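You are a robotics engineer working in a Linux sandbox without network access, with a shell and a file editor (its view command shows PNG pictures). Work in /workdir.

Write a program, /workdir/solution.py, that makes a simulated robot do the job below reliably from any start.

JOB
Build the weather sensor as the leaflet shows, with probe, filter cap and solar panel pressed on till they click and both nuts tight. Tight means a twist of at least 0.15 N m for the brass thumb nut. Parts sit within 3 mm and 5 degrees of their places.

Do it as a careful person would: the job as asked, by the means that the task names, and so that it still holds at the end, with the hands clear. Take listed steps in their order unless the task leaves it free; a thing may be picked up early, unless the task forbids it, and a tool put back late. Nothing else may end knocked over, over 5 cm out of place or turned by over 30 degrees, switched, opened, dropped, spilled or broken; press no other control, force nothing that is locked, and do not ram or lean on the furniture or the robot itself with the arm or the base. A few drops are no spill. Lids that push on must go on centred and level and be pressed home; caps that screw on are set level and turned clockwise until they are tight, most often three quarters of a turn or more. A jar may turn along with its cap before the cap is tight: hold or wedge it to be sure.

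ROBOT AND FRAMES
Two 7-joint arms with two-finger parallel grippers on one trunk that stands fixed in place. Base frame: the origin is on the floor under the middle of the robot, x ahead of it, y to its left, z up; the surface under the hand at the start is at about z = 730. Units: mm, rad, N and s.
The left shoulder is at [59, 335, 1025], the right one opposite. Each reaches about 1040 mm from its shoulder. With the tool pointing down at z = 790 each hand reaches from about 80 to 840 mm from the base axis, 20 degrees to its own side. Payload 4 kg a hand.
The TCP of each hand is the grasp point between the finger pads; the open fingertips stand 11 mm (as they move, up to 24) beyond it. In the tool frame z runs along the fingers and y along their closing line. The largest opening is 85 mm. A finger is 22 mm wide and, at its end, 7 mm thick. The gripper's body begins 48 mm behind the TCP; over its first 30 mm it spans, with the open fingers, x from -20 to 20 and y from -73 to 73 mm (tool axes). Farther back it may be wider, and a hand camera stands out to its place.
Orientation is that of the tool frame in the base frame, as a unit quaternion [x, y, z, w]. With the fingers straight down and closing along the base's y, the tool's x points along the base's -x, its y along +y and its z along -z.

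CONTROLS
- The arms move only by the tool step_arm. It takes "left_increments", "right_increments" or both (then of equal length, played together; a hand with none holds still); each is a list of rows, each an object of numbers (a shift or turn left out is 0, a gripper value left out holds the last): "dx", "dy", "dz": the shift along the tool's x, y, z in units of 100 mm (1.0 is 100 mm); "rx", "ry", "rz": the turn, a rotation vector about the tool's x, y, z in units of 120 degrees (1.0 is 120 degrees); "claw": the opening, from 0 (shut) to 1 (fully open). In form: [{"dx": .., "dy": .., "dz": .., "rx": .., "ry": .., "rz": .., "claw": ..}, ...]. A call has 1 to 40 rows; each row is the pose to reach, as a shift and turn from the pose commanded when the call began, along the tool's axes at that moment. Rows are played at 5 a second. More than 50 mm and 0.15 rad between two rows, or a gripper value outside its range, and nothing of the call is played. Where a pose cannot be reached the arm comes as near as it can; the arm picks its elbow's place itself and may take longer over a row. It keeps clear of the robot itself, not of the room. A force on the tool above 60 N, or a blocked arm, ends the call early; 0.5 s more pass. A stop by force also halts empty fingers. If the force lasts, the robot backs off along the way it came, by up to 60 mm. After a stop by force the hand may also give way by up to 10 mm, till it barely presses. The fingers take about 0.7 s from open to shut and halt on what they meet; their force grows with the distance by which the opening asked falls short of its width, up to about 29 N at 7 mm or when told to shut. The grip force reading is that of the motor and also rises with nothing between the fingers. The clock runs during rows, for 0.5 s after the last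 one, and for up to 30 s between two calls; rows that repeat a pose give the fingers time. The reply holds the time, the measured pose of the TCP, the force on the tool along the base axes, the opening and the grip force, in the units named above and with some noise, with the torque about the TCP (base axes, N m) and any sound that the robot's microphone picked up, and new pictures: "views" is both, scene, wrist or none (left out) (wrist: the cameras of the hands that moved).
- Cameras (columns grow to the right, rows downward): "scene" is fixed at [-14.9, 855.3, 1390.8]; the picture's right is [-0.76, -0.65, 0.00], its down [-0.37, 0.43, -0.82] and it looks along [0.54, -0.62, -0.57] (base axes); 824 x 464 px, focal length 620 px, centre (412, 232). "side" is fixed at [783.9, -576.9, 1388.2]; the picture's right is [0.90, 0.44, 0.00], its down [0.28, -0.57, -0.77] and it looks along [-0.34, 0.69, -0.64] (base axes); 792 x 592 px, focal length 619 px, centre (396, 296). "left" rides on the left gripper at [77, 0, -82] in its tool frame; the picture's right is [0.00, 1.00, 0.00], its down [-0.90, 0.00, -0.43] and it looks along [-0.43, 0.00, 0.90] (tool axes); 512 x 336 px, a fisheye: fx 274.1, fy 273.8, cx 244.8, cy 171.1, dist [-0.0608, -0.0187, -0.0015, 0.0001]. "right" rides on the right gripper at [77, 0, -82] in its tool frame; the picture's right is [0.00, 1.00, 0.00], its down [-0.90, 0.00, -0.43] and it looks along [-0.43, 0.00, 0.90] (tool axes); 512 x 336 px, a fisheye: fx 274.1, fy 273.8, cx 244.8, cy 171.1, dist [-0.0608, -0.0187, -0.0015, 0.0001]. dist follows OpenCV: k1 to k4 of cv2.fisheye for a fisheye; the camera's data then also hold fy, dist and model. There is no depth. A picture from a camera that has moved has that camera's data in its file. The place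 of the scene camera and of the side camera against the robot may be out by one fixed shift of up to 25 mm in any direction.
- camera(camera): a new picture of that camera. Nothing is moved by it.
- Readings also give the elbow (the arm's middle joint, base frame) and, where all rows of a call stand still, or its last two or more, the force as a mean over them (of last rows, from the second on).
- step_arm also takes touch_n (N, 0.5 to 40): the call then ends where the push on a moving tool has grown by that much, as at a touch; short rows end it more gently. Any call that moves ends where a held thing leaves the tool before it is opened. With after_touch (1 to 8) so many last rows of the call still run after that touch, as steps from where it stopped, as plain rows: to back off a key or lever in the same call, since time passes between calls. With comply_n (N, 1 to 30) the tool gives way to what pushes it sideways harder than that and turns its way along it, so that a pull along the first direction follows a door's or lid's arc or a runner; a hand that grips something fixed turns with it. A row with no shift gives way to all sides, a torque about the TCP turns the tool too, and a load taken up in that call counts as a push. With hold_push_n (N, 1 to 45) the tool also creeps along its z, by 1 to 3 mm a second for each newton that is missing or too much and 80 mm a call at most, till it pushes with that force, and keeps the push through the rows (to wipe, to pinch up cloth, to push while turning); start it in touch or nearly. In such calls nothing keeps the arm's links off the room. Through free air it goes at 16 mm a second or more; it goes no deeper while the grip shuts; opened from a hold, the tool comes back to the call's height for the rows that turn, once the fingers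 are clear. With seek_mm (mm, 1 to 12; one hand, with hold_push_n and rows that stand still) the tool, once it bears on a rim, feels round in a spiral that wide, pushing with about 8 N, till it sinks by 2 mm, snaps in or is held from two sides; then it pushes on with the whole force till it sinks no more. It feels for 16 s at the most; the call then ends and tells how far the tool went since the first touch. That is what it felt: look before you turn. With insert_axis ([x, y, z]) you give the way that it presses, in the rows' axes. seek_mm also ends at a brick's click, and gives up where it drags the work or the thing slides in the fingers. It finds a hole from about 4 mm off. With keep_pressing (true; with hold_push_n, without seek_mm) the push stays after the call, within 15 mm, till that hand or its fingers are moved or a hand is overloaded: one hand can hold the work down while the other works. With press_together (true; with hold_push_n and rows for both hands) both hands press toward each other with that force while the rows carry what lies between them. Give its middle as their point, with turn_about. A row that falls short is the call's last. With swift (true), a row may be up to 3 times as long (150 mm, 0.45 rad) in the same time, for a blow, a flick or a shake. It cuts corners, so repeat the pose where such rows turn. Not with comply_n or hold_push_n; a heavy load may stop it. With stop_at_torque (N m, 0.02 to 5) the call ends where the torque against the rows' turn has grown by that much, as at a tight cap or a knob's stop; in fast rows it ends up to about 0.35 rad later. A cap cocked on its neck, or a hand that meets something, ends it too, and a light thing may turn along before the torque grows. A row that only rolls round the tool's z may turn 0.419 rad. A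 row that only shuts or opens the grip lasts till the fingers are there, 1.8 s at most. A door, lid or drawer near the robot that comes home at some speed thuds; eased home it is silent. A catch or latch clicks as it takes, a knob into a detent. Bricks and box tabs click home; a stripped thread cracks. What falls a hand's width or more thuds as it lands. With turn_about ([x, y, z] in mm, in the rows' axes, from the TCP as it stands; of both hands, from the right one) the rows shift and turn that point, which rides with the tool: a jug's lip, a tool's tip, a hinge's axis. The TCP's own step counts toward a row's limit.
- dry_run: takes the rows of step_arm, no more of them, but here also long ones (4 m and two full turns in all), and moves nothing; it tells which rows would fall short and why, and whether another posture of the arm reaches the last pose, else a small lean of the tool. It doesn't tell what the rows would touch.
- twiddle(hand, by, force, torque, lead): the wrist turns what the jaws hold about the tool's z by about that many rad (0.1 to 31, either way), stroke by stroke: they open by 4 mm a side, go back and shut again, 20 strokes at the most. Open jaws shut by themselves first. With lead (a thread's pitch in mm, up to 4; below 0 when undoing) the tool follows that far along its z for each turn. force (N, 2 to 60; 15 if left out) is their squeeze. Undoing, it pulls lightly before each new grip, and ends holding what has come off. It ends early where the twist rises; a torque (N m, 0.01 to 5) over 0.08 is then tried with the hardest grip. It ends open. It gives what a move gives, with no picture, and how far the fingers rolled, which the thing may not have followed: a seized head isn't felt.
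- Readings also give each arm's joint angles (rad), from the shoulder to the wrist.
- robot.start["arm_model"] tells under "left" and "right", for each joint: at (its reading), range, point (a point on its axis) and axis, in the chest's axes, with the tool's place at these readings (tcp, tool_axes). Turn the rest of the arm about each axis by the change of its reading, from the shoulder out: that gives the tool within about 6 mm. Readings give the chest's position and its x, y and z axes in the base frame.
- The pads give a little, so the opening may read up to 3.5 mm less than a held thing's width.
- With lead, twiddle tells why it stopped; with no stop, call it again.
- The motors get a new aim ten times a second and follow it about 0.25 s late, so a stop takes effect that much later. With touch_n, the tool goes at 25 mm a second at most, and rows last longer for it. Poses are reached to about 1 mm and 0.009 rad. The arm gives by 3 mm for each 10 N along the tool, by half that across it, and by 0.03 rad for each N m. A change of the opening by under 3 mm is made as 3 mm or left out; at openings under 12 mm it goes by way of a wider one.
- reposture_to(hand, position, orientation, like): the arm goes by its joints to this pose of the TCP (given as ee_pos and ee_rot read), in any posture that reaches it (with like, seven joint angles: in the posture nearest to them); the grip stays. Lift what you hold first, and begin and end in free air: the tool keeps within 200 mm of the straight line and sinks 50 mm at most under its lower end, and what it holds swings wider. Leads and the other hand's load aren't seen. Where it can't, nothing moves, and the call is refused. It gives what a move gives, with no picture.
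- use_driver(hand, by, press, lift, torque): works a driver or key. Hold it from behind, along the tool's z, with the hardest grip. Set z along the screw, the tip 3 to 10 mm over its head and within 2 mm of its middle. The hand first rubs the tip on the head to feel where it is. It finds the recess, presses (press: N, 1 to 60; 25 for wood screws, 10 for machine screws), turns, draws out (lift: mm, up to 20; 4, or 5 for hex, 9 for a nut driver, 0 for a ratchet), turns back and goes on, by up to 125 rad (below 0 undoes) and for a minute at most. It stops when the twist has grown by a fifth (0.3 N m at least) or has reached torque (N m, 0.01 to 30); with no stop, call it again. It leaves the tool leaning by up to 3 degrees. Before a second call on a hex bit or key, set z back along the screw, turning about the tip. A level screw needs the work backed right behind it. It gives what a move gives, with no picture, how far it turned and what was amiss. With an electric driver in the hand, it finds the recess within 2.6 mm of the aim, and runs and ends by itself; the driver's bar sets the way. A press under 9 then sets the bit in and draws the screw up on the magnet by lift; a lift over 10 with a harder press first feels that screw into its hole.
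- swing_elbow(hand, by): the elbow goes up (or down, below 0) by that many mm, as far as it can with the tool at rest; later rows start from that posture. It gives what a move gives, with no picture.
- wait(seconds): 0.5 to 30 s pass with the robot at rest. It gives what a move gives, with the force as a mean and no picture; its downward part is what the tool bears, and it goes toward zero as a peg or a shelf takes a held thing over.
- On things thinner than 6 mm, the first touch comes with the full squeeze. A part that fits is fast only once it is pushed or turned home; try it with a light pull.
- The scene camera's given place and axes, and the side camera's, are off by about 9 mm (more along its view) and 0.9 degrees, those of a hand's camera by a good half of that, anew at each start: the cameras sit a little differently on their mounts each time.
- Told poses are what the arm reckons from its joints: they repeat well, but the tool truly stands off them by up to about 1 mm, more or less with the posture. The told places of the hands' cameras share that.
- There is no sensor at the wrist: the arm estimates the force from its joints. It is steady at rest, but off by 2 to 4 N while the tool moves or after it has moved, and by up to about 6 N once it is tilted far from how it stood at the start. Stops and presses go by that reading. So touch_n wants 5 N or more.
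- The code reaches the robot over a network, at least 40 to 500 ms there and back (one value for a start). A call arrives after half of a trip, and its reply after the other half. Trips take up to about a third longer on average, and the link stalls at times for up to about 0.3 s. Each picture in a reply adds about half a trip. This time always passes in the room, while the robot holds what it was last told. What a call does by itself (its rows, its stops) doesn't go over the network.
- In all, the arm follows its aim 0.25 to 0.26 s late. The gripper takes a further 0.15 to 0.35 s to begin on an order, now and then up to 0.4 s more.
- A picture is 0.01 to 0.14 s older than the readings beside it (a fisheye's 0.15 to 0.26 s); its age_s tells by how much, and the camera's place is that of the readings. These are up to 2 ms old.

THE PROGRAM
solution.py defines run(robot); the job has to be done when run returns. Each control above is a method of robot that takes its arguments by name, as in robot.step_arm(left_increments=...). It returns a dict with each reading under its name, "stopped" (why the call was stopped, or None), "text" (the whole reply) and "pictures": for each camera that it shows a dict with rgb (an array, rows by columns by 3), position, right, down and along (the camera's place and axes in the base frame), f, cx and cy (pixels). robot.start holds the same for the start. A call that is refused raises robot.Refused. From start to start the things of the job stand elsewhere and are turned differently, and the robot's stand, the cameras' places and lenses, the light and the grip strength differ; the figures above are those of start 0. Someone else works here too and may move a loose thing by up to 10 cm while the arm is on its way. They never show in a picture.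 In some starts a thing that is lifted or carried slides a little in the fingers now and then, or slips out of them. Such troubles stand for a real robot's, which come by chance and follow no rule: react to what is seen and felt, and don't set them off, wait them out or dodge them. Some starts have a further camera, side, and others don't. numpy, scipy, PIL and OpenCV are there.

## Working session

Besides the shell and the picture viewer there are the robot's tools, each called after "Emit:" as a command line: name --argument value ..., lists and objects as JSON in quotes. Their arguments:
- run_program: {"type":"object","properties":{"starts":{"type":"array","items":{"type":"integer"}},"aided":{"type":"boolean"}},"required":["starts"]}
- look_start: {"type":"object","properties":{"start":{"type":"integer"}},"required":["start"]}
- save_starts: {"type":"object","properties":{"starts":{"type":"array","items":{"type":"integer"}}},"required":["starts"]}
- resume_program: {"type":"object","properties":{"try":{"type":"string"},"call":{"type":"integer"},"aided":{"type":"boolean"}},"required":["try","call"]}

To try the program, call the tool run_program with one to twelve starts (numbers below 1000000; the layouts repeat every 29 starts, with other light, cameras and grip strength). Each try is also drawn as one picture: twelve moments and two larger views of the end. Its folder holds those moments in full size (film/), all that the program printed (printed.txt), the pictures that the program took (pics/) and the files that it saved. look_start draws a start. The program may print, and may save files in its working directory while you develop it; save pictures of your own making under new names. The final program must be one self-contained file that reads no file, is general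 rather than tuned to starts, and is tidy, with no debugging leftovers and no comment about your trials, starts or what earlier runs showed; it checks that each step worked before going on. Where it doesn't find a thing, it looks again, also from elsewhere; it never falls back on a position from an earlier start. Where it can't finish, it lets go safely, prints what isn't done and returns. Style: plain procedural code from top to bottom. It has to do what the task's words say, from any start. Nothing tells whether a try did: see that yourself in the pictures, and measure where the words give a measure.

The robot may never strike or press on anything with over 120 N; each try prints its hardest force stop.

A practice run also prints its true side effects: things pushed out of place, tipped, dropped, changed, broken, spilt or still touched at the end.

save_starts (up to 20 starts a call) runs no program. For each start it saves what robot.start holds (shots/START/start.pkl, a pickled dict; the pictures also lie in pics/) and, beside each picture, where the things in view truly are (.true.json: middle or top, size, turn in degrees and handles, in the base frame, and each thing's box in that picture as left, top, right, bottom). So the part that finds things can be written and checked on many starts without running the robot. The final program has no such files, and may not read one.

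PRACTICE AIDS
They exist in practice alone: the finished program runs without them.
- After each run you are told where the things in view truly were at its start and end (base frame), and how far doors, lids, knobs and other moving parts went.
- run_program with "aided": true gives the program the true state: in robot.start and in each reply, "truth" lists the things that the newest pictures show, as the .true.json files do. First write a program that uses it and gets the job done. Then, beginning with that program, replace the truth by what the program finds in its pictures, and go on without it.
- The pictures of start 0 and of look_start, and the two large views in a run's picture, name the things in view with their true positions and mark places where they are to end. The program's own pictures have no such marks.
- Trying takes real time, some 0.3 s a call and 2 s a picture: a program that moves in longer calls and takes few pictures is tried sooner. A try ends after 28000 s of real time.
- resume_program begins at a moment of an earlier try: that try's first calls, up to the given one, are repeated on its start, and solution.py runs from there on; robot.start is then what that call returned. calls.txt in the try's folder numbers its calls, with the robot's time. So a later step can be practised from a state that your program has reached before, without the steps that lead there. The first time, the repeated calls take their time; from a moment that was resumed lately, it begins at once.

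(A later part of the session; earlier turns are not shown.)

```bash
cd /workdir; cat src/90_building.py
```

```text
# ---------------------------------------------------------------- building

DECK = 13.2
# Each step of the leaflet: the part, and its seat in the foot's axes.
STEPS = [("probe", shift(z=11)), ("cap", shift(z=43.5))]
for deck in (32.5, 53, 73.5):
    STEPS += [("plate", shift(z=deck - DECK)), ("spacer", shift(-ROD_X, 0, deck)), ("spacer", shift(ROD_X, 0, deck))]
STEPS += [("roof", shift(z=94 - DECK)), ("nut", shift(-ROD_X, 0, 94)), ("nut", shift(ROD_X, 0, 94)),
          ("panel", shift(z=94))]
# How far above its seat a pressed part begins to enter, and a nut meets the thread.
PRESSED = {"probe": 9, "cap": 11.5, "panel": 12}
THREAD = 6.0
# The degrees that the fingers can turn a nut beside the roof's socket, and the twist (N m) that it is tightened to.
STROKE, TWIST = 70, 0.27
TURNS = 6.7
AROUND_NUT = 27.5
# Where to tap with a part for its hole, in the tool's axes.
TAPS = [shift()] + [shift(*radius * turn("z", around)[:3, 0]) for radius, step in ((0.9, 60), (1.8, 30))
                    for around in sorted(range(0, 360, step), key=lambda degrees: abs(math.sin(math.radians(degrees))))]
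ON_ROD = [0.6, 0.6, 3, 0.01, 0.01, 0.02]
# Where a part may have slid to between the fingers, in the tool's axes.
SLIDES = [shift(x, 0, z) @ turn("y", tilt) for x in (0, -3, 3) for z in (0, 4, 8, 12) for tilt in (0, -7, 7)]


def entry_height(kind, seat):
    return PRESSED.get(kind, ROD_TOP - seat[2, 3] - (DECK - 2.5 if kind in SQUARES else 0))


def check_grip(job, view):
    """Measure how the held part sits between the fingers."""
    held, part, axes = job["held"], load(job), view["tool"][:3, :3]
    kind, others = held["kind"], scene(job)
    spin = 0.1 if kind == "probe" else 0.005
    seen = best_fit(job, [view], part, others, [0.02, 0.5, 1, 0.003, 0.005, spin], NEARBY[:1], axes)
    if seen["score"] < 0.55:
        slid = best_fit(job, [view], part, others, [3, 0.5, 2, 0.003, 0.03, spin], SLIDES, axes)
        seen = slid if slid["score"] > 1.25 * seen["score"] + 0.03 else seen
    if kind == "probe":
        seen = best_spin(job, [view], seen, others, [0.02, 0.02, 0.02, 0.001, 0.001, spin], range(-18, 19, 6), axes)
        seen["score"] = support(job, [view], seen, others)
    note('grip',[view],[seen],[],'%.2f'%seen["score"],delta(frame(middle(part),axes),seen["pose"]@inv(part["pose"])@frame(middle(part),axes)))
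    if seen["score"] > FAINT.get(kind, 0.3):
        held.update(hold=dict(held["hold"], grip=inv(seen["pose"]) @ view["tool"]), checked=True)
    if not held.get("checked") or angle(held["hold"]["grip"][:3, 2], -UP) > 6:
        raise RuntimeError(f"the {kind} sits askew between the fingers")


def aim_at_seat(job, seat, wary):
    """Bring the held part just over its seat, and return the tool's pose with the part seated."""
    held = job["held"]
    hand, kind, entry = held["hand"], held["kind"], entry_height(held["kind"], seat)
    clear = max(ROD_TOP - seat[2, 3], entry) + 20

    def over_seat(height):
        return shift(z=height) @ job["foot"]["pose"] @ seat @ held["hold"]["grip"]

    # From aside, the probe shows against the white foot, and a plate leaves the foot in sight.
    aside = shift(60, 20) if kind == "probe" else shift(-70 if kind in SQUARES and wary else 0)
    travel(job, hand, over_seat(clear) @ aside, rest=2, views="wrist")
    check_grip(job, view_of(job, hand))
    if kind not in SQUARES or wary:
        check_foot(job, dict(view_of(job, hand), load=load(job)))
    if aside[0, 3]:
        unhindered(move(job, hand, over_seat(clear), rest=1))
    if clear > entry + 20 or wary:
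        unhindered(move(job, hand, over_seat(entry + 6), pace=5, touch_n=10, rest=2, views="wrist"))
        if kind != "probe":
            check_grip(job, view_of(job, hand))
        if kind not in SQUARES:
            check_foot(job, dict(view_of(job, hand), load=load(job)))
    unhindered(move(job, hand, over_seat(entry + 4), pace=8))
    return over_seat(0)


def insert(job, seated, entry, taps):
    """Tap about till the held part enters, lower it to its seat and press it if need be. Tell whether it went on."""
    hand, kind = job["held"]["hand"], job["held"]["kind"]
    rest, job["clicked"] = THREAD if kind == "nut" else 0, False
    # Plugs slide in over their chamfers under a firmer tap.
    force = 11 if kind in ("probe", "panel") else 6

    def height():
        return tool_pose(job, hand)[2, 3] - seated[2, 3]

    for tap in taps:
        touched = lower(job, hand, seated @ tap, np.arange(entry + 3, entry - 4.8 - GIVE * force, -1), force)
        note('tap',tap[:2,3].round(1),touched,round(height()-entry,1))
        if height() < entry - (1.5 if kind == "nut" else 3.5):
            break
    else:
        return False
    for _ in range(3):
        heights = [height() - 1]
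        while heights[-1] > rest - 7:
            heights.append(heights[-1] - (4.5 if heights[-1] > rest + 7 else 1.5))
        touched = lower(job, hand, seated @ tap, heights, 6)
        note('down',touched,round(height(),1),'of',round(entry,1))
        if height() < rest + 4.5:
            break
    if touched and kind in PRESSED:
        for force in (18, 27):
            if not job["clicked"] and height() > -3:
                play(job, hand, [job["aim"][hand]] * 8, hold_push_n=force)
                note('pressed',force,round(height(),1))
    return touched and height() < rest + 7


def on_seat(job, views, kind, seat):
    """A part as the views show it on its seat or on the way down to it; None where they don't."""
    part = dict(kind=kind, pose=job["foot"]["pose"] @ seat)
    heights = [shift(z=z) for z in np.arange(0, entry_height(kind, seat), 3)]
    for offsets in (heights[:3], heights):
        seen = best_fit(job, views, part, scene(job), ON_ROD, offsets)
        seen["height"] = (middle(seen) - middle(part))[2]
        note('on seat',views,[seen],scene(job),'%.2f'%seen["score"],delta(part["pose"],seen["pose"]))
        if seen["score"] > FAINT.get(kind, 0.35) and seen["height"] > -3:
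            return seen
    return None


def confirm(job, views, kind, seat):
    """Tell whether the views show the part in its place; if so, it counts as built on from here."""
    seen = on_seat(job, views, kind, seat)
    if seen is None:
        return False
    del job["lost"][kind]
    if kind != "nut" and seen["height"] > PRESSED.get(kind, 3):
        job["loose"].append(seen)
        return False
    job["foot"]["riders"].append(dict(kind=kind, pose=seat @ shift(z=THREAD * (kind == "nut")), turns=0, stops=[]))
    return True


def put_on(job, seat):
    """Put the held part on its seat, let go, and tell whether it is there."""
    hand, kind = job["held"]["hand"], job["held"]["kind"]
    for attempt, spin in enumerate((0, 0, 3, -3) if kind == "probe" else (0, 0)):
        seated = aim_at_seat(job, seat, attempt + job["mishaps"] > 0) @ turn("z", spin)
        if insert(job, seated, entry_height(kind, seat), TAPS if attempt and not spin else TAPS[:7]):
            break
    else:
        raise RuntimeError(f"the {kind} does not go on")
    release(job)
    rise(job, hand, max(50, ROD_TOP - seat[2, 3] + 10), rest=2, views="wrist")
    view = view_of(job, hand)
    check_foot(job, view, dict(kind=kind, pose=seat))
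    return confirm(job, [view], kind, seat)


def look_at_nut(job, seat):
    """Look at the last nut from above. Return the tool's pose for a grip on it beside the socket, and its height."""
    hand, foot = job["builder"], job["foot"]
    grips = [turn("z", yaw) @ holds("nut")[0]["grip"] for yaw in (0, 180)]
    grip = min(grips, key=lambda pose: abs(posture(job, hand, foot["pose"] @ seat @ pose)[6]))
    above = shift(z=45) @ foot["pose"] @ seat @ grip
    travel(job, hand, above, opening=AROUND_NUT + 4, rest=2, views="wrist")
    view = view_of(job, hand)
    check_foot(job, view)
    nut = dict(kind="nut", pose=foot["pose"] @ seat)
    seen = best_fit(job, [view], nut, [], ON_ROD, [shift(z=z) for z in (0, 3, 6)])
    off = (inv(nut["pose"]) @ seen["pose"])[:3, 3]
    note('nut',[view],[seen],[],'%.2f'%seen["score"],off.round(1))
    if seen["score"] < 0.3:
        raise RuntimeError("the nut is not seen on its rod")
    return nut["pose"] @ shift(*off[:2] / 2) @ grip, off[2]


def spin_nut(job, nut, centre):
    """Give a nut that still runs free five quick strokes."""
    poses = [centre @ turn("z", STROKE * sixths / 6) for sixths in (1, -1, -3, -3, -1, 1, 3, 3)]
    unhindered(play(job, job["builder"], poses * 5, opening=([None] * 3 + [0] + [None] * 3 + [AROUND_NUT]) * 5))
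    nut["turns"] += 5 * STROKE / 360
    note('quick',job["reply"][job["builder"]+'_force'],(tool_pose(job,job["builder"])-centre)[:3,3].round(1),job["reply"]['time'])


def try_nut(job, nut, centre):
    """Give a nut one stroke, and keep in mind whether its twist stopped that early."""
    hand, start, end = job["builder"], centre @ turn("z", -STROKE / 2), centre @ turn("z", STROKE / 2)
    back = [job["aim"][hand]] + between(job["aim"][hand], start, 10, 0.4) + [start]
    reply = unhindered(play(job, hand, back, opening=[AROUND_NUT] + [None] * (len(back) - 2) + [0], swift=True))
    if reply[hand + "_opening"] < HOLDS["nut"][0] - 4:
        raise RuntimeError("the fingers missed the nut")
    # The arm's own friction can feel like a tight nut, so the twist only counts once the thread is used up.
    twist = TWIST if nut["turns"] > TURNS else 2 * TWIST
    # The push keeps the foot from turning along.
    reply = play(job, hand, [start] + between(start, end, 10, 0.35), hold_push_n=10, stop_at_torque=twist)
    turned = heading(inv(start) @ tool_pose(job, hand))
    nut["turns"] += turned / 360
    nut["stops"].append(bool(reply["stopped"]) and turned < STROKE / 2)
    note('stroke','%.0f'%turned,'%.2f'%nut["turns"],(tool_pose(job,hand)-centre)[:3,3].round(1),reply[hand+'_force'],reply[hand+'_wrist_torque'][2],reply['time'])


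def is_tight(nut):
    """Whether a nut stops nearly every stroke or, where the fingers slip first, has had far more turns than it needs."""
    return (nut["turns"] > TURNS and sum(nut["stops"][-4:]) >= 3) or nut["turns"] > TURNS + 2


def tighten(job, seat):
    """Look at the last nut, and tell whether it is tight and down. If not, turn it on by some strokes."""
    place_foot(job)
    hand, nut = job["builder"], job["foot"]["riders"][-1]
    centre, height = look_at_nut(job, seat)
    if is_tight(nut):
        if height < THREAD - 1:
            return True
        nut.update(turns=THREAD, stops=[])
        raise RuntimeError("the nut is not down yet")
    unhindered(move(job, hand, shift(z=20) @ centre))
    unhindered(move(job, hand, centre, pace=5, touch_n=9))
    if nut["turns"] < THREAD - 1:
        for _ in range(3):
            spin_nut(job, nut, centre)
    else:
        for _ in range(7):
            if not is_tight(nut):
                try_nut(job, nut, centre)
        play(job, hand, [job["aim"][hand]], opening=AROUND_NUT)
    nut["pose"] = seat @ shift(z=max(0, THREAD - nut["turns"]))
    return False


def push_home(job):
    """Press on the last part with the shut fingertips, and tell whether it clicked or is at its seat."""
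    place_foot(job)
    hand, rider = job["builder"], job["foot"]["riders"][-1]
    top = job["foot"]["pose"] @ rider["pose"] @ frame(2 * SHAPES[rider["kind"]]["middle"] + fingertip(0) * UP)
    tool = min((top @ turn(axis, 180) for axis in "xy"), key=lambda pose: strain(job, hand, pose))
    travel(job, hand, shift(z=20) @ tool, opening=0, rest=4)
    lower(job, hand, tool, np.arange(18, -5, -2), 6)
    play(job, hand, [job["aim"][hand]] * 12, hold_push_n=32)
    height = tool_pose(job, hand)[2, 3] - tool[2, 3]
    note('pushed',round(height,1),job["clicked"])
    rise(job, hand, 60)
    if not job["clicked"] and abs(height) > 1.5:
        raise RuntimeError(f"the {rider['kind']} does not click home")
    return True


def place_foot(job):
    """Find the foot again if it is lost, and draw it in if a rod is out of reach. Tell whether all is well."""
    if "foot" in job["lost"]:
        find_foot_again(job)
    foot = job["foot"]
    rods = carry(foot["pose"], [(-ROD_X, 0, 0), (ROD_X, 0, 0)])
    if foot["riders"] or norm((rods - shoulder(job, job["builder"]))[:, :2], axis=1).max() < ROD_REACH + 3:
        return True
    fetch(job, [foot], None)
    return False


def fetch(job, parts, seat):
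    """Move one of some parts to its seat or nearer; failing that, a part in its way. Tell whether one is seated."""
    neighbours = [other for other in job["loose"]
                  if 1 < norm(middle(other) - middle(parts[0])) < SHAPES[other["kind"]]["radius"] + 100]
    neighbours.sort(key=lambda other: clearance([other], middle(parts[0])[None])[0])
    for part, goal in [(part, seat) for part in parts] + [(other, None) for other in neighbours if job["mishaps"] > 1]:
        way = plan(job, part, None if goal is None else job["foot"]["pose"] @ goal)
        if way:
            break
    else:
        lose(job, parts[0])
        raise RuntimeError(f"there is no way to take the {parts[0]['kind']}")
    note('PLAN',part["kind"],middle(part).round(),'tilt %.0f'%angle(part["pose"][:3,2],UP),way["hand"],way["purpose"],'lean',way["hold"]["lean"],'cost %.1f'%way["cost"])
    if not inspect(job, part, way):
        return False
    grasp(job, part, way)
    if way["purpose"] == "seat":
        return put_on(job, inv(job["foot"]["pose"]) @ way["goal"])
    set_down(job, way["goal"])
    return False


def seek_lost(job, kind, seat):
    """Look for the lost parts, and tell whether the one that is due turned out to be on its seat."""
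    for lost, around in [entry for entry in job["lost"].items() if entry[0] != "foot"]:
        views = []
        if norm((around - middle(job["foot"]))[:2]) < 130:
            views = foot_views(job, (-0.7, 0.9))
            with contextlib.suppress(RuntimeError):
                check_foot(job, views[-1], dict(kind=kind, pose=seat))
            if lost == kind and confirm(job, views, kind, seat):
                return True
        if lost in job["lost"]:
            job["loose"] += search(job, lost, around, views)
            del job["lost"][lost]
    return False


def bring(job, kind, seat):
    """Do the next thing that it takes to get a part of a kind on its seat, and tell whether it is there."""
    # A fallen part may be what hides the foot, so it is sought even while the foot is not found.
    if "foot" in job["lost"] and len(job["lost"]) > 1:
        with contextlib.suppress(RuntimeError):
            find_foot_again(job)
    if seek_lost(job, kind, seat):
        return True
    if not place_foot(job):
        return False
    parts = [part for part in job["loose"] if part["kind"] == kind]
    if not parts:
        search_everywhere(job, kind)
        return False
    parts.sort(key=lambda part: norm(middle(part) - middle(job["foot"])) - 300 * ("views" in part))
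    return fetch(job, parts, seat)


def persist(job, action, *args):
    """Repeat an action till it tells that it is done, getting the hands clear after each mishap."""
    job["mishaps"], troubled = 0, False
    for _ in range(30):
        try:
            if troubled:
                recover(job)
            troubled = False
            if action(job, *args):
                return
        except (RuntimeError, job["robot"].Refused) as mishap:
            print(f"Trying again: {mishap}.")
            job["mishaps"], troubled = job["mishaps"] + 1, True
            if job["mishaps"] > 8:
                break
    raise LookupError("too much went wrong")


def install(job, kind, seat):
    persist(job, bring, kind, seat)
    if kind in PRESSED and not job["clicked"]:
        persist(job, push_home)
    if kind == "nut":
        persist(job, tighten, seat)
    job["clicked"] = False


def run(robot):
    job = dict(robot=robot, start=robot.start, reply=robot.start, aim={}, mount={}, loose=[], lost={}, held=None,
               surveys=0, mishaps=0, clicked=False)
    for hand in HANDS:
        lens = robot.start["pictures"][hand]
        left, _, right = np.linalg.svd(np.c_[lens["right"], lens["down"], lens["along"]])
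        job["aim"][hand] = tool_pose(job, hand)
        job["mount"][hand] = inv(job["aim"][hand]) @ frame(lens["position"], left @ right)
    steps = list(STEPS)
    try:
        persist(job, take_stock)
        while steps:
            install(job, *steps[0])
            steps.pop(0)
        print("The weather sensor is built.")
    except LookupError as reason:
        print(f"Stopped, as {reason}. Not done: {', '.join(kind for kind, _ in steps)}.")
    try:
        recover(job)
        for hand in HANDS:
            park(job, hand)
    except (RuntimeError, robot.Refused) as mishap:
        print(f"The hands are not clear: {mishap}.")
```

```bash
cd /workdir; cat src/30_vision.py src/40_finding.py
```

```text
# ---------------------------------------------------------------- fitting shapes to pictures


def ramp(values, low, high):
    return np.clip((values - low) / (high - low), 0, 1)


def colour_maps(soft):
    """For each pixel, how much it looks like each of COLOURS, whatever the camera's cast and brightness."""
    pixels = soft[:200:3, 70:440:3].reshape(-1, 3)
    level = np.median(pixels.max(1))
    greys = pixels[(pixels.min(1) > 0.72 * pixels.max(1)) & (pixels.max(1) > 0.6 * level) & (pixels.max(1) < 250)]
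    if len(greys) > 100:
        cast = np.median(greys / greys.mean(1, keepdims=True), axis=0)
        soft, level = soft / cast, (level + np.median(greys)) / 2
    red, green, blue = soft.transpose(2, 0, 1)
    total, value = soft.sum(2) + 25, soft.max(2)
    warm, teal = (red - blue) / total, (green - (red + blue) / 2) / total
    dark = ramp(value / level, 0.8, 0.55) * ramp((green - red) / total, 0.085, 0.05) * ramp(warm, 0.13, 0.07)
    sky = ramp(warm, -0.08, -0.15) * ramp(teal, 0.045, 0.02) * ramp((green - red) / total, 0.015, 0.04)
    return np.dstack([dark, sky, ramp(warm, 0.08, 0.16)]).astype(np.float32)


def make_view(hand, picture, tool, opening):
    soft = cv2.GaussianBlur(picture["rgb"].astype(np.float32), (0, 0), 0.7)
    return dict(hand=hand, lens=picture, tool=tool, opening=round(opening), soft=soft, colours=colour_maps(soft),
                load=None)


def camera(job, view):
    return view["tool"] @ job["mount"][view["hand"]]


def project(view, points):
    """Pixels of points that are given in the axes of a hand's fisheye camera."""
    lens = view["lens"]
    across = np.hypot(points[..., 0], points[..., 1]) + 1e-9
    theta = np.arctan2(across, points[..., 2])
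    scale = theta * np.polyval([*lens["dist"][::-1], 1], np.minimum(theta, 1.3) ** 2) / across
    return points[..., :2] * scale[..., None] * [lens["f"], lens["fy"]] + [lens["cx"], lens["cy"]]


def pixels_of(job, view, points):
    return project(view, carry(inv(camera(job, view)), points))


def in_picture(view, pixels):
    lens, size = view["lens"], np.array(view["soft"].shape[1::-1])
    in_circle = norm(pixels - [lens["cx"], lens["cy"]], axis=-1) < 0.94 * lens["f"]
    return in_circle & (pixels > 3).all(-1) & (pixels < size - 4).all(-1)


def read(image, pixels, method=cv2.INTER_LINEAR):
    return cv2.remap(image, pixels.astype(np.float32), None, method, borderMode=cv2.BORDER_REPLICATE)


def hidden(planes, eye, points):
    """Whether the line from the eye to each point passes through one of the pieces."""
    at_eye = (planes[..., :3] @ eye - planes[..., 3] + 0.15)[..., None]
    at_point = planes[..., :3] @ points.T - planes[..., 3:] + 0.15
    crossing = at_eye / (at_eye - at_point + 1e-12)
    enters = np.where(at_eye > 0, np.where(at_point > 0, 2, crossing), 0).max(1)
    leaves = np.where((at_eye <= 0) & (at_point > 0), crossing, 1).min(1)
    return (enters < leaves).any(0)


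def in_sight(job, view, points, parts):
    """Whether each point is in the picture and neither the hand, its load nor one of parts covers it."""
    eye, centre = camera(job, view)[:3, 3], points.mean(0)
    spread = norm(points - centre, axis=1).max()
    planes = [moved_planes(view["tool"], hand_shape(view["opening"])["planes"][:-1]) + [0, 0, 0, 1.0]]
    for part in parts + ([view["load"]] if view["load"] else []):
        off_line = norm(np.cross(middle(part) - eye, unit(centre - eye)))
        if off_line < spread + SHAPES[part["kind"]]["radius"]:
            planes.append(moved_planes(part["pose"], SHAPES[part["kind"]]["planes"]))
    return in_picture(view, pixels_of(job, view, points)) & ~hidden(np.vstack(planes), eye, points)


def visible_edges(job, view, part, others):
    """The edge points of a part and of what is built on it, in its own axes, that a view should show."""
    form = SHAPES[part["kind"]]
    eye = carry(inv(part["pose"]), camera(job, view)[:3, 3])
    edges = [form["edges"], form["marks"][abs(unit(eye - form["marks"][:, :3])[:, 2]) > 0.3]]
    for solid in form["rounds"]:
        toward, radius = eye[:2] - solid["at"], solid["halves"][0][0]
        for side in (-1, 1) if norm(toward) > 2 * radius else ():
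            around = math.atan2(toward[1], toward[0]) + side * math.acos(radius / norm(toward))
            at = solid["at"] + radius * np.array([math.cos(around), math.sin(around)])
            foreshortened = min(form["gap"], radius) * norm(eye - solid["z"][1] * UP) / norm(toward)
            edges.append(dotted(np.r_[at, solid["z"][0]], np.r_[at, solid["z"][1]], foreshortened))
    edges, group = np.vstack(edges), members(part)
    edges = [edges[in_sight(job, view, carry(part["pose"], edges[:, :3]), others + group)]]
    for rider, member in zip(part.get("riders", []), group[1:]):
        more = visible_edges(job, view, member, others + [other for other in group if other is not member])
        edges.append(np.c_[carry(rider["pose"], more[:, :3]), more[:, 3:] @ rider["pose"][:3, :3].T])
    return np.vstack(edges)


def edge_pixels(view, to_camera, edges):
    """For each edge point: its pixel, and the edge's direction and normal in the picture."""
    pixels = project(view, carry(to_camera, edges[:, :3]))
    along = unit(project(view, carry(to_camera, edges[:, :3] + 0.1 * edges[:, 3:])) - pixels)
    return pixels, along, along[:, ::-1] * [1, -1]


def find_edges(view, to_camera, edges, reach):
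    """For each edge point: its pixel, its normal, how far along that the picture has an edge, and how clearly."""
    pixels, along, normals = edge_pixels(view, to_camera, edges)
    offsets = np.arange(-reach - 1, reach + 1.01, 0.5)
    lines = pixels[:, None] + offsets[:, None] * normals[:, None]
    before, centre, after = (read(view["soft"], lines + k * along[:, None], cv2.INTER_CUBIC) for k in (-1, 0, 1))
    profile = (before + centre + after) / 3
    slope = norm(profile[:, 2:] - profile[:, :-2], axis=2)
    left, peak, right = slope[:, :-2], slope[:, 1:-1], slope[:, 2:]
    square_on = peak ** 2 / (peak ** 2 + norm(after - before, axis=2)[:, 2:-2] ** 2 + 1e-6)
    clarity = square_on * peak ** 2 / (peak ** 2 + 8 ** 2) * (peak >= left) * (peak > right)
    offsets = offsets[2:-2]
    best = np.arange(len(edges)), (clarity * peak ** 0.25 * np.exp(-0.5 * (offsets / reach) ** 2)).argmax(1)
    fraction = np.clip((left - right)[best] / ((left - 2 * peak + right)[best] - 1e-6), -1, 1)
    return pixels, normals, offsets[best[1]] + fraction / 4, clarity[best]


def edge_equations(job, view, part, edges, reach):
    """Weighted equations (slopes, misses) for the small step of a part that lays its edges on the picture's."""
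    to_camera = inv(camera(job, view)) @ part["pose"]
    pixels, normals, misses, clarity = find_edges(view, to_camera, edges, reach)
    points = edges[:, :3]
    motions = np.stack([np.broadcast_to(a, points.shape) for a in np.eye(3)] + [np.cross(a, points) for a in np.eye(3)])
    slopes = ((project(view, carry(to_camera, points + 1e-4 * motions)) - pixels) * normals).sum(2).T / 1e-4
    weight = np.sqrt(clarity) / (1 + (3 * misses / reach) ** 2) / 0.5
    return slopes * weight[:, None], misses * weight


def adjoint(pose):
    """Turns a small step in a pose's own axes into the same step in the axes that the pose is given in."""
    axes = pose[:3, :3]
    return np.block([[axes, np.cross(pose[:3, 3], axes.T).T], [np.zeros((3, 3)), axes]])


def fit(job, views, part, others, freedom, reaches=(6, 4, 3, 2, 2), axes=np.eye(3)):
    """Refine a part's pose. Freedom is how far it may be off, along and about the axes (the base's, by default)."""
    part = dict(part)
    pivot = frame(middle(part), axes)
    local, step = inv(pivot) @ part["pose"], np.zeros(6)
    for count, reach in enumerate(reaches):
        if count % 3 == 0:
            sights = [(view, visible_edges(job, view, part, others)) for view in views]
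        normal, pull = np.diag(1 / np.square(freedom)), -step / np.square(freedom)
        for view, edges in sights:
            if len(edges):
                slopes, misses = edge_equations(job, view, part, edges, reach)
                slopes = slopes @ adjoint(inv(local))
                normal, pull = normal + slopes.T @ slopes, pull + slopes.T @ misses
        step = step + np.linalg.solve(normal, pull)
        part["pose"] = pivot @ from_step(step) @ local
    return part


def support(job, views, part, others):
    """The share, from 0 to 1, of a part's edges that the views show where its pose puts them."""
    found = []
    for view in views:
        edges = visible_edges(job, view, part, others)
        if len(edges):
            _, _, misses, clarity = find_edges(view, inv(camera(job, view)) @ part["pose"], edges, 1.5)
            found.extend(clarity * np.exp(-0.5 * (misses / 0.8) ** 2))
    return sum(found) / max(len(found), 20)


def best_of(parts):
    return max(parts, key=lambda part: part["score"])


def best_fit(job, views, part, others, freedom, offsets, axes=np.eye(3)):
    """The best of the fits that begin at some offsets (along and about the axes) from a part's pose, with a score."""
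    pivot, tries = frame(middle(part), axes), []
    for offset in offsets:
        guess = dict(part, pose=pivot @ offset @ inv(pivot) @ part["pose"])
        fitted = fit(job, views, guess, others, freedom, (4, 3, 2, 2), axes)
        tries.append(dict(fitted, score=support(job, views, fitted, others)))
    return best_of(tries)


def plug_contrast(job, views, probe, others):
    """How strongly the views show those edges of the probe that tell how it is turned."""
    steps = [0.0]
    for view in views:
        edges = visible_edges(job, view, probe, others)
        edges = edges[(edges[:, 2] < 9.9) | (edges[:, 2] > 44.1)]
        if len(edges):
            pixels, along, normals = edge_pixels(view, inv(camera(job, view)) @ probe["pose"], edges)
            sides = read(view["soft"], pixels + np.array([normals, along, -normals, -along]) / 2, cv2.INTER_CUBIC)
            steps.extend(np.subtract(*norm(sides[:2] - sides[2:], axis=2)))
    return np.mean(steps)


def best_spin(job, views, probe, others, freedom, spins, axes=np.eye(3)):
    """The probe, spun about its axis by that one of some angles with which its plug best matches the views."""
    tries = [fit(job, views, dict(probe, pose=probe["pose"] @ turn("z", spin)), others, freedom, (3, 2, 1.5), axes)
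             for spin in spins]
    return max(tries, key=lambda tried: plug_contrast(job, views, tried, others))


def calibrate(job, views, parts, reaches):
    """Adjust how the cameras sit on the hands, together with the parts' poses, till all views agree."""
    hands = list(HANDS)
    freedom = np.concatenate([[5, 5, 5, 0.02, 0.02, 0.02]] * 2 + [[20, 20, 3, 0.05, 0.05, 0.2]] * len(parts))
    for reach in reaches:
        normal, pull = np.diag(1 / freedom ** 2), np.zeros(len(freedom))
        for index, part in enumerate(parts):
            own = np.arange(6) + 12 + 6 * index
            if part["kind"] in ("board", "foot"):
                lifted = part["pose"][2, 3] - (TABLE_Z if part["kind"] == "board" else BOARD_Z)
                stiffness = 1 / np.square([0.05, 0.0005, 0.0005])
                normal[own[2:5], own[2:5]] += stiffness
                pull[own[2:5]] -= stiffness * [lifted, part["pose"][2, 1], -part["pose"][2, 0]]
            for view in views:
                edges = visible_edges(job, view, part, [other for other in parts if other is not part])
                edges = edges[norm(carry(part["pose"], edges[:, :3]) - camera(job, view)[:3, 3], axis=1) < 450]
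                if len(edges):
                    slopes, misses = edge_equations(job, view, part, edges, reach)
                    slopes = np.c_[-slopes @ adjoint(inv(part["pose"]) @ camera(job, view)), slopes]
                    both = np.r_[np.arange(6) + 6 * hands.index(view["hand"]), own]
                    normal[np.ix_(both, both)] += slopes.T @ slopes
                    pull[both] += slopes.T @ misses
        steps = np.linalg.solve(normal, pull).reshape(-1, 6)
        for hand, step in zip(hands, steps):
            job["mount"][hand] = job["mount"][hand] @ from_step(step)
        for part, step in zip(parts, steps[2:]):
            part["pose"] = part["pose"] @ from_step(step)


# ---------------------------------------------------------------- finding the parts

PITCH = 2.0
SQUARES = ("foot", "roof", "plate")
LOOSE = [6, 6, 3, 0.3, 0.3, 0.3]
STANDING = [10, 10, 0.05, 0.0005, 0.0005, 0.3]
SURE, DOUBTFUL = 0.5, 0.3
# Parts with faint edges count as seen with less support than the others.
FAINT = {"probe": 0.22, "panel": 0.22}
NEARBY = [shift(x, y) @ turn("z", yaw) for yaw in (0, -3, 3) for x, y in ((0, 0), (-3, -3), (-3, 3), (3, -3), (3, 3))]
# The width of the spot of colour that gives a small part away, and the heights over the board to seek it at.
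SPOTS = {"panel": (36, (3, 20)), "nut": (20, (1, 11)), "cap": (16, (1, 11)), "probe": (10, (1, 8, 27, 38)),
         "spacer": (12, (1, 11))}
TILTS = {"panel": (0, 25, 50, 90, 180), "probe": (0, 70, 90, 110), "spacer": (0, 30, 60, 90),
         "cap": (0, 30, 60, 90, 120, 180), "nut": (0, 25, 50, 90, 130, 155, 180)}
TILTS["plate"] = TILTS["roof"] = (12, 27, 42, 57, 70, 135, 163, 180)
# The lower face of these parts shows a dark stripe: the cap's bore, the wall of the nut's collar. For each: the heights
# of its two faces, the radii between which the stripe lies, and the share by which it is darker at the least.
STRIPES = {"cap": ((-0.3, 19.8), (-7, 7), 0.3), "nut": ((3.7, 14.3), (3, 9.5), 0.05)}


def grid(centre, size, pitch=PITCH):
    spans = [c + np.arange(-s / 2, s / 2, pitch) for c, s in zip(centre[:2], np.broadcast_to(size, 2))]
    return np.dstack(np.meshgrid(*spans, [centre[2]], indexing="ij"))


def ground(parts, points):
    """The height of the highest surface, of the table or of one of the parts, at each point's x and y."""
    flat = points.reshape(-1, 3)[:, :2]
    heights = np.full(len(flat), TABLE_Z)
    for part in parts:
        near = norm(flat - middle(part)[:2], axis=1) < SHAPES[part["kind"]]["radius"] + 5
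        planes = moved_planes(part["pose"], SHAPES[part["kind"]]["planes"]) + [0, 0, 1e-9, 0]
        crossing = (planes[..., 3:] - planes[..., :2] @ flat[near].T) / planes[..., 2:3]
        top = np.where(planes[..., 2:3] > 0, crossing, np.inf).min(1)
        bottom = np.where(planes[..., 2:3] < 0, crossing, -np.inf).max(1)
        heights[near] = np.maximum(heights[near], np.where(top > bottom, top, 0).max(0))
    return heights.reshape(points.shape[:-1])


def clearance(parts, points):
    """How far each point is from the nearest of the parts; the board doesn't count."""
    gaps = np.full(len(points), 40.0)
    for part in parts:
        form = SHAPES[part["kind"]]
        near = (norm(points - middle(part), axis=1) < form["radius"] + 40) & (part["kind"] != "board")
        gaps[near] = np.minimum(gaps[near], outside(moved_planes(part["pose"], form["planes"]), points[near]))
    return gaps


def colours_at(view, pixels):
    return read(view["colours"], pixels)


def edges_at(view, pixels):
    """Cosine and sine of twice an edge's direction, scaled by how clear the edge is."""
    by_x, by_y = np.gradient(read(view["soft"], pixels), axis=(0, 1))
    faint = 7 * norm(np.gradient(pixels, axis=0), axis=2, keepdims=True)
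    strength = (by_x ** 2 + by_y ** 2).sum(2, keepdims=True)
    return np.dstack([(by_y ** 2 - by_x ** 2).sum(2), -2 * (by_x * by_y).sum(2)]) / (strength + faint ** 2)


def overhead(job, views, area, parts, reader):
    """Blend what reader takes from each view into a map of a level area; near views count most."""
    coarse = area[2::5, 2::5]
    total, weights = 0, 0.02
    for view in views:
        seen = in_sight(job, view, coarse.reshape(-1, 3), parts).reshape(coarse.shape[:2])
        seen = cv2.resize(cv2.erode(seen.astype(np.float32), None), area.shape[1::-1])
        local = carry(inv(camera(job, view)), area).astype(np.float32)
        weight = (seen * (250 / norm(local, axis=2)) ** 4)[..., None]
        total, weights = total + weight * reader(view, project(view, local)), weights + weight
    return total / weights


def peaks(scores, apart, count):
    """Indices (layer, row, column) of the highest scores that lie some mm apart."""
    best = scores.max(0)
    rows, columns = np.indices(best.shape)
    for _ in range(count):
        row, column = np.unravel_index(best.argmax(), best.shape)
        yield scores[:, row, column].argmax(), row, column
        best = np.where(np.hypot(rows - row, columns - column) * PITCH < apart, -1, best)


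def find_board(job, views):
    area = grid((650, 50, BOARD_Z), (900, 1700))
    blue = overhead(job, views, area, [], colours_at)[..., COLOURS.index("blue")]
    scores = cv2.blur(np.minimum(blue, 0.3), (BOARD_SIZE[::-1] / PITCH).astype(int))
    _, row, column = next(peaks(cv2.GaussianBlur(scores, (0, 0), 4)[None], 0, 1))
    return dict(kind="board", pose=shift(*area[row, column, :2], TABLE_Z))


def nearest_views(job, views, point, others, count=4):
    around = point + 8 * np.vstack([np.eye(3), -np.eye(3)[:2]])
    showing = [view for view in views if in_sight(job, view, around, others).mean() > 0.5]
    return sorted(showing, key=lambda view: norm(camera(job, view)[:3, 3] - point))[:count]


def square_guesses(job, views, kind, area, others):
    """Groups of poses, one group for each place where the pictures show the outline of a square part."""
    edge_map = cv2.GaussianBlur(overhead(job, views, area + UP, others, edges_at), (0, 0), 1.5)
    outline = SHAPES[kind]["edges"][SHAPES[kind]["edges"][:, 2] == 0]
    yaws, scores = range(0, 90, 5), []
    for yaw in yaws:
        cells = (carry(turn("z", yaw), outline[:, :3]) / PITCH).round().astype(int) + 45
        x, y, _ = carry(turn("z", yaw), outline[:, 3:]).T
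        kernels = np.zeros((2, 91, 91))
        kernels[:, cells[:, 0], cells[:, 1]] = x * x - y * y, 2 * x * y
        scores.append(sum(cv2.filter2D(edge_map[..., i], -1, kernels[i], borderType=0) for i in (0, 1)))
    for layer, row, column in peaks(np.array(scores), 50, 7):
        yield [frame(area[row, column]) @ turn("z", yaws[layer] + quarter) for quarter in (0, 90)]


@functools.cache
def attitudes(kind):
    """The ways that a part may stand, lean or lie."""
    spins = range(0, 90, 15) if kind in SQUARES else (0, 90) if kind in ("probe", "panel") else (0,)
    step = 15 if kind in SQUARES else 10 if kind == "panel" else 20
    return [[turn("z", yaw) @ turn("y", tilt) @ turn("z", spin) @ frame(-SHAPES[kind]["middle"])
             for yaw in range(0, 360 if tilt % 180 else spins[-1] + 1, step) for spin in spins] for tilt in TILTS[kind]]


def resting_guesses(job, views, kind, at, width, others):
    """The poses, resting on what lies in a square around a spot, in which a part's edges best match the pictures'."""
    form = SHAPES[kind]
    area = grid(at, width + max(130, 3 * form["radius"]), 1.0)
    blur = max(1.0, form["radius"] / 18)
    heights = cv2.erode(ground(others, area).astype(np.float32), None, iterations=round(1 + blur))
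    maps = [cv2.GaussianBlur(edges_at(view, pixels_of(job, view, area)), (0, 0), blur) for view in views]
    places = grid(at, width, 2 * blur).reshape(-1, 3)
    guesses = []
    for turns in attitudes(kind):
        tried = []
        for pose in turns:
            hull = carry(pose, form["hull"][::3])
            under = read(heights, (places[:, None] + hull - area[0, 0])[..., 1::-1]) - hull[:, 2]
            places[:, 2] = under.max(1)
            matches, count = 0, 20
            for view, edge_map in zip(views, maps):
                eye = camera(job, view)[:3, 3]
                edges = visible_edges(job, view, dict(kind=kind, pose=frame(at) @ pose), [])[::2]
                if len(edges):
                    rays = places[:, None] + carry(pose, edges[:, :3]) - eye
                    cells = eye + rays * (at[2] - eye[2]) / rays[..., 2:] - area[0, 0]
                    along = edges[:, 3:] @ pose[:3, :3].T
                    x, y, _ = unit(along - along[:, 2:] * (at - eye) / (at - eye)[2]).T
                    matches += (read(edge_map, cells[..., 1::-1]) * np.c_[x * x - y * y, 2 * x * y]).sum((1, 2))
                    count += len(edges)
            tried.append((np.max(matches) / count, frame(places[np.argmax(matches)]) @ pose))
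        guesses += sorted(tried, key=lambda guess: -guess[0])[:2]
    return [pose for _, pose in sorted(guesses, key=lambda guess: -guess[0])[:5]]


def spot_guesses(job, views, kind, area, others):
    """Groups of poses, one group for each spot that has the size and the colour of a small part."""
    width, heights = SPOTS[kind]
    bare_board = cv2.erode((abs(ground(others, area) - BOARD_Z) < 1).astype(np.float32), None, iterations=4)
    scores = []
    for height in heights:
        dark, blue, brass = overhead(job, views, area + height * UP, others, colours_at).transpose(2, 0, 1)
        patch = brass if kind in ("nut", "cap") else np.maximum(dark, bare_board * (1 + dark - blue - brass) / 2)
        if kind == "probe" and height < 5:
            patch = blue
        inner, outer = (cv2.GaussianBlur(patch ** 2, (0, 0), width * share / PITCH) for share in (0.25, 0.9))
        scores.append(inner - 1.2 * outer)
    for layer, row, column in peaks(np.array(scores), width + 4, 5 + 180 // width):
        at = area[row, column] + heights[layer] * UP
        near = nearest_views(job, views, at, others, 3)
        if near and scores[layer][row, column] > 0.06 and clearance(others, at[None])[0] > 3:
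            yield resting_guesses(job, near, kind, at, 44 if kind in ("probe", "panel") else 20, others)


def hue(job, views, part, others):
    """The share of a part's surface that has its colour, in the view where it glints least."""
    skin = SHAPES[part["kind"]]["skin"]
    if skin is None:
        return 1.0
    points, shares = carry(part["pose"], skin[:, :3]), []
    for view in views:
        colours = colours_at(view, pixels_of(job, view, [points]))[0]
        seen = colours[np.arange(len(skin)), skin[:, 3].astype(int)][in_sight(job, view, points, others)]
        shares.append(seen.sum() / max(len(seen), len(skin) / 2))
    return max(shares, default=0.0)


def score(job, views, part, others):
    """How well the views show a part's edges and colour. The panel's colour counts less, as it mirrors the light."""
    share = hue(job, views, part, others)
    coloured = ramp(share, -0.6, 0.4) if part["kind"] == "panel" else ramp(share, 0.2, 0.7)
    return (1.2 if part["kind"] in FAINT else 1) * support(job, views, part, others) * coloured


def end_vote(job, view, part, others):
    """How clearly a view shows a cap's or a nut's ends as its pose has them; below zero, the other way round."""
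    faces, radii, least = STRIPES[part["kind"]]
    eye = carry(inv(part["pose"]), camera(job, view)[:3, 3]) - SHAPES[part["kind"]]["middle"]
    facing, around = unit(eye)[2], math.atan2(eye[1], eye[0]) + np.linspace(-0.6, 0.6, 7)
    outward = np.c_[np.cos(around), np.sin(around), np.zeros(7)]
    if part["kind"] == "nut" and abs(part["pose"][2, 2]) < 0.5:
        points = carry(part["pose"], [2 * outward + (faces[0] - 2) * UP, 2 * outward + (faces[1] + 2) * UP])
        below, above = colours_at(view, pixels_of(job, view, points))[..., COLOURS.index("brass")].mean(1)
        vote = (below - above) * (abs(facing) < 0.3)
    else:
        points = carry(part["pose"], np.linspace(*radii, 20)[:, None, None] * outward + faces[int(facing > 0)] * UP)
        shades = read(view["soft"], pixels_of(job, view, points), cv2.INTER_CUBIC)[..., :2].mean((1, 2)) + 1
        sides = np.minimum(np.maximum.accumulate(shades), np.maximum.accumulate(shades[::-1])[::-1])
        vote = -facing * ramp(abs(facing), 0.3, 0.6) * min(1, (1 - min(shades / sides)) / least - 1)
    return vote * in_sight(job, view, points.reshape(-1, 3), others).all() * (200 / norm(eye)) ** 6


def right_way_round(job, views, part, others):
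    """The part as it is, or turned over if the views show its ends so."""
    if part["kind"] not in STRIPES or sum(end_vote(job, view, part, others) for view in views) >= 0:
        return part
    on_its_rim = part["kind"] == "nut" and abs(part["pose"][2, 2]) < 0.5
    return turned_over(dict(part, pose=part["pose"] @ shift(z=4 * on_its_rim)))


def settle(job, views, part, others):
    """Fit a part freely; if it seems to stand flat, fit it so. The result has a score."""
    part = fit(job, views, part, others, LOOSE, (6, 4, 3, 2, 2) if part["kind"] in SQUARES else (3, 3, 2, 2, 1.5))
    part = right_way_round(job, views, part, others)
    hull = carry(part["pose"], SHAPES[part["kind"]]["hull"])
    gaps = hull[:, 2] - ground(others, hull)
    footprint = cv2.convexHull(hull[gaps < max(2.5, gaps.min() + 0.1), :2].astype(np.float32))
    poised = gaps.min() < 5 if part["kind"] in SQUARES else cv2.pointPolygonTest(footprint, middle(part)[:2], True) > -2
    part["score"] = score(job, views, part, others) * (1 if poised and hull[:, 2].min() > TABLE_Z - 3 else 0.75)
    over = turn("x", 0 if part["pose"][2, 2] > 0 else 180)
    centre = SHAPES[part["kind"]]["middle"]
    level = min((TABLE_Z, BOARD_Z, ground(others, middle(part))), key=lambda z: abs(z + centre[2] - middle(part)[2]))
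    if abs(part["pose"][2, 2]) > 0.93 and abs(level + centre[2] - middle(part)[2]) < 5:
        flat = shift(*middle(part)[:2], level + centre[2]) @ turn("z", heading(part["pose"])) @ over @ frame(-centre)
        flat = fit(job, views, dict(part, pose=flat), others, STANDING, (3, 2, 1.5))
        flat["score"] = 1.1 * score(job, views, flat, others)
        part = best_of([part, flat])
    return part


def is_new(part, known):
    """Whether a part is neither inside one of the known parts nor a second sighting of one."""
    reach = [1, 1, 1 if part["kind"] in SQUARES else 0.2]
    twins = [other for other in known if other["kind"] == part["kind"]]
    apart = all(norm((middle(part) - middle(twin)) * reach) > 9 for twin in twins)
    return apart and (part["kind"] == "plate" and part["pose"][2, 2] < 0.97 or clearance(known, middle(part)[None]) > 3)


def find(job, views, wanted, area, others):
    """Parts of the wanted kinds and counts, as far as the views show them in a level area."""
    found = []
    for kind, count in wanted.items():
        known, best = others + found, []
        for poses in (square_guesses if kind in SQUARES else spot_guesses)(job, views, kind, area, known):
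            near = nearest_views(job, views, poses[0][:3, 3] + 12 * UP, known)
            best.append(best_of(settle(job, near, dict(kind=kind, pose=pose), known) for pose in poses))
            best.sort(key=lambda part: -part["score"])
            best = [part for rank, part in enumerate(best) if is_new(part, known + best[:rank])]
            if sum(part["score"] > SURE for part in best) >= count:
                break
        found += [part for part in best[:count] if part["score"] > DOUBTFUL]
    return found


def find_fallen(job, views, kind, around, others):
    """Fits of a square part that leans on something or lies upside down near a point."""
    poses = resting_guesses(job, views[-4:], kind, np.r_[around[:2], BOARD_Z + 40], 240, others)
    guesses = [dict(kind=kind, pose=pose @ turn("z", yaw)) for pose in poses for yaw in (0, 90)]
    parts = [settle(job, views, fit(job, views, guess, others, LOOSE, (12, 12, 10, 8, 8, 6)), others) for guess in guesses]
    return [part for part in parts if is_new(part, others)]
```

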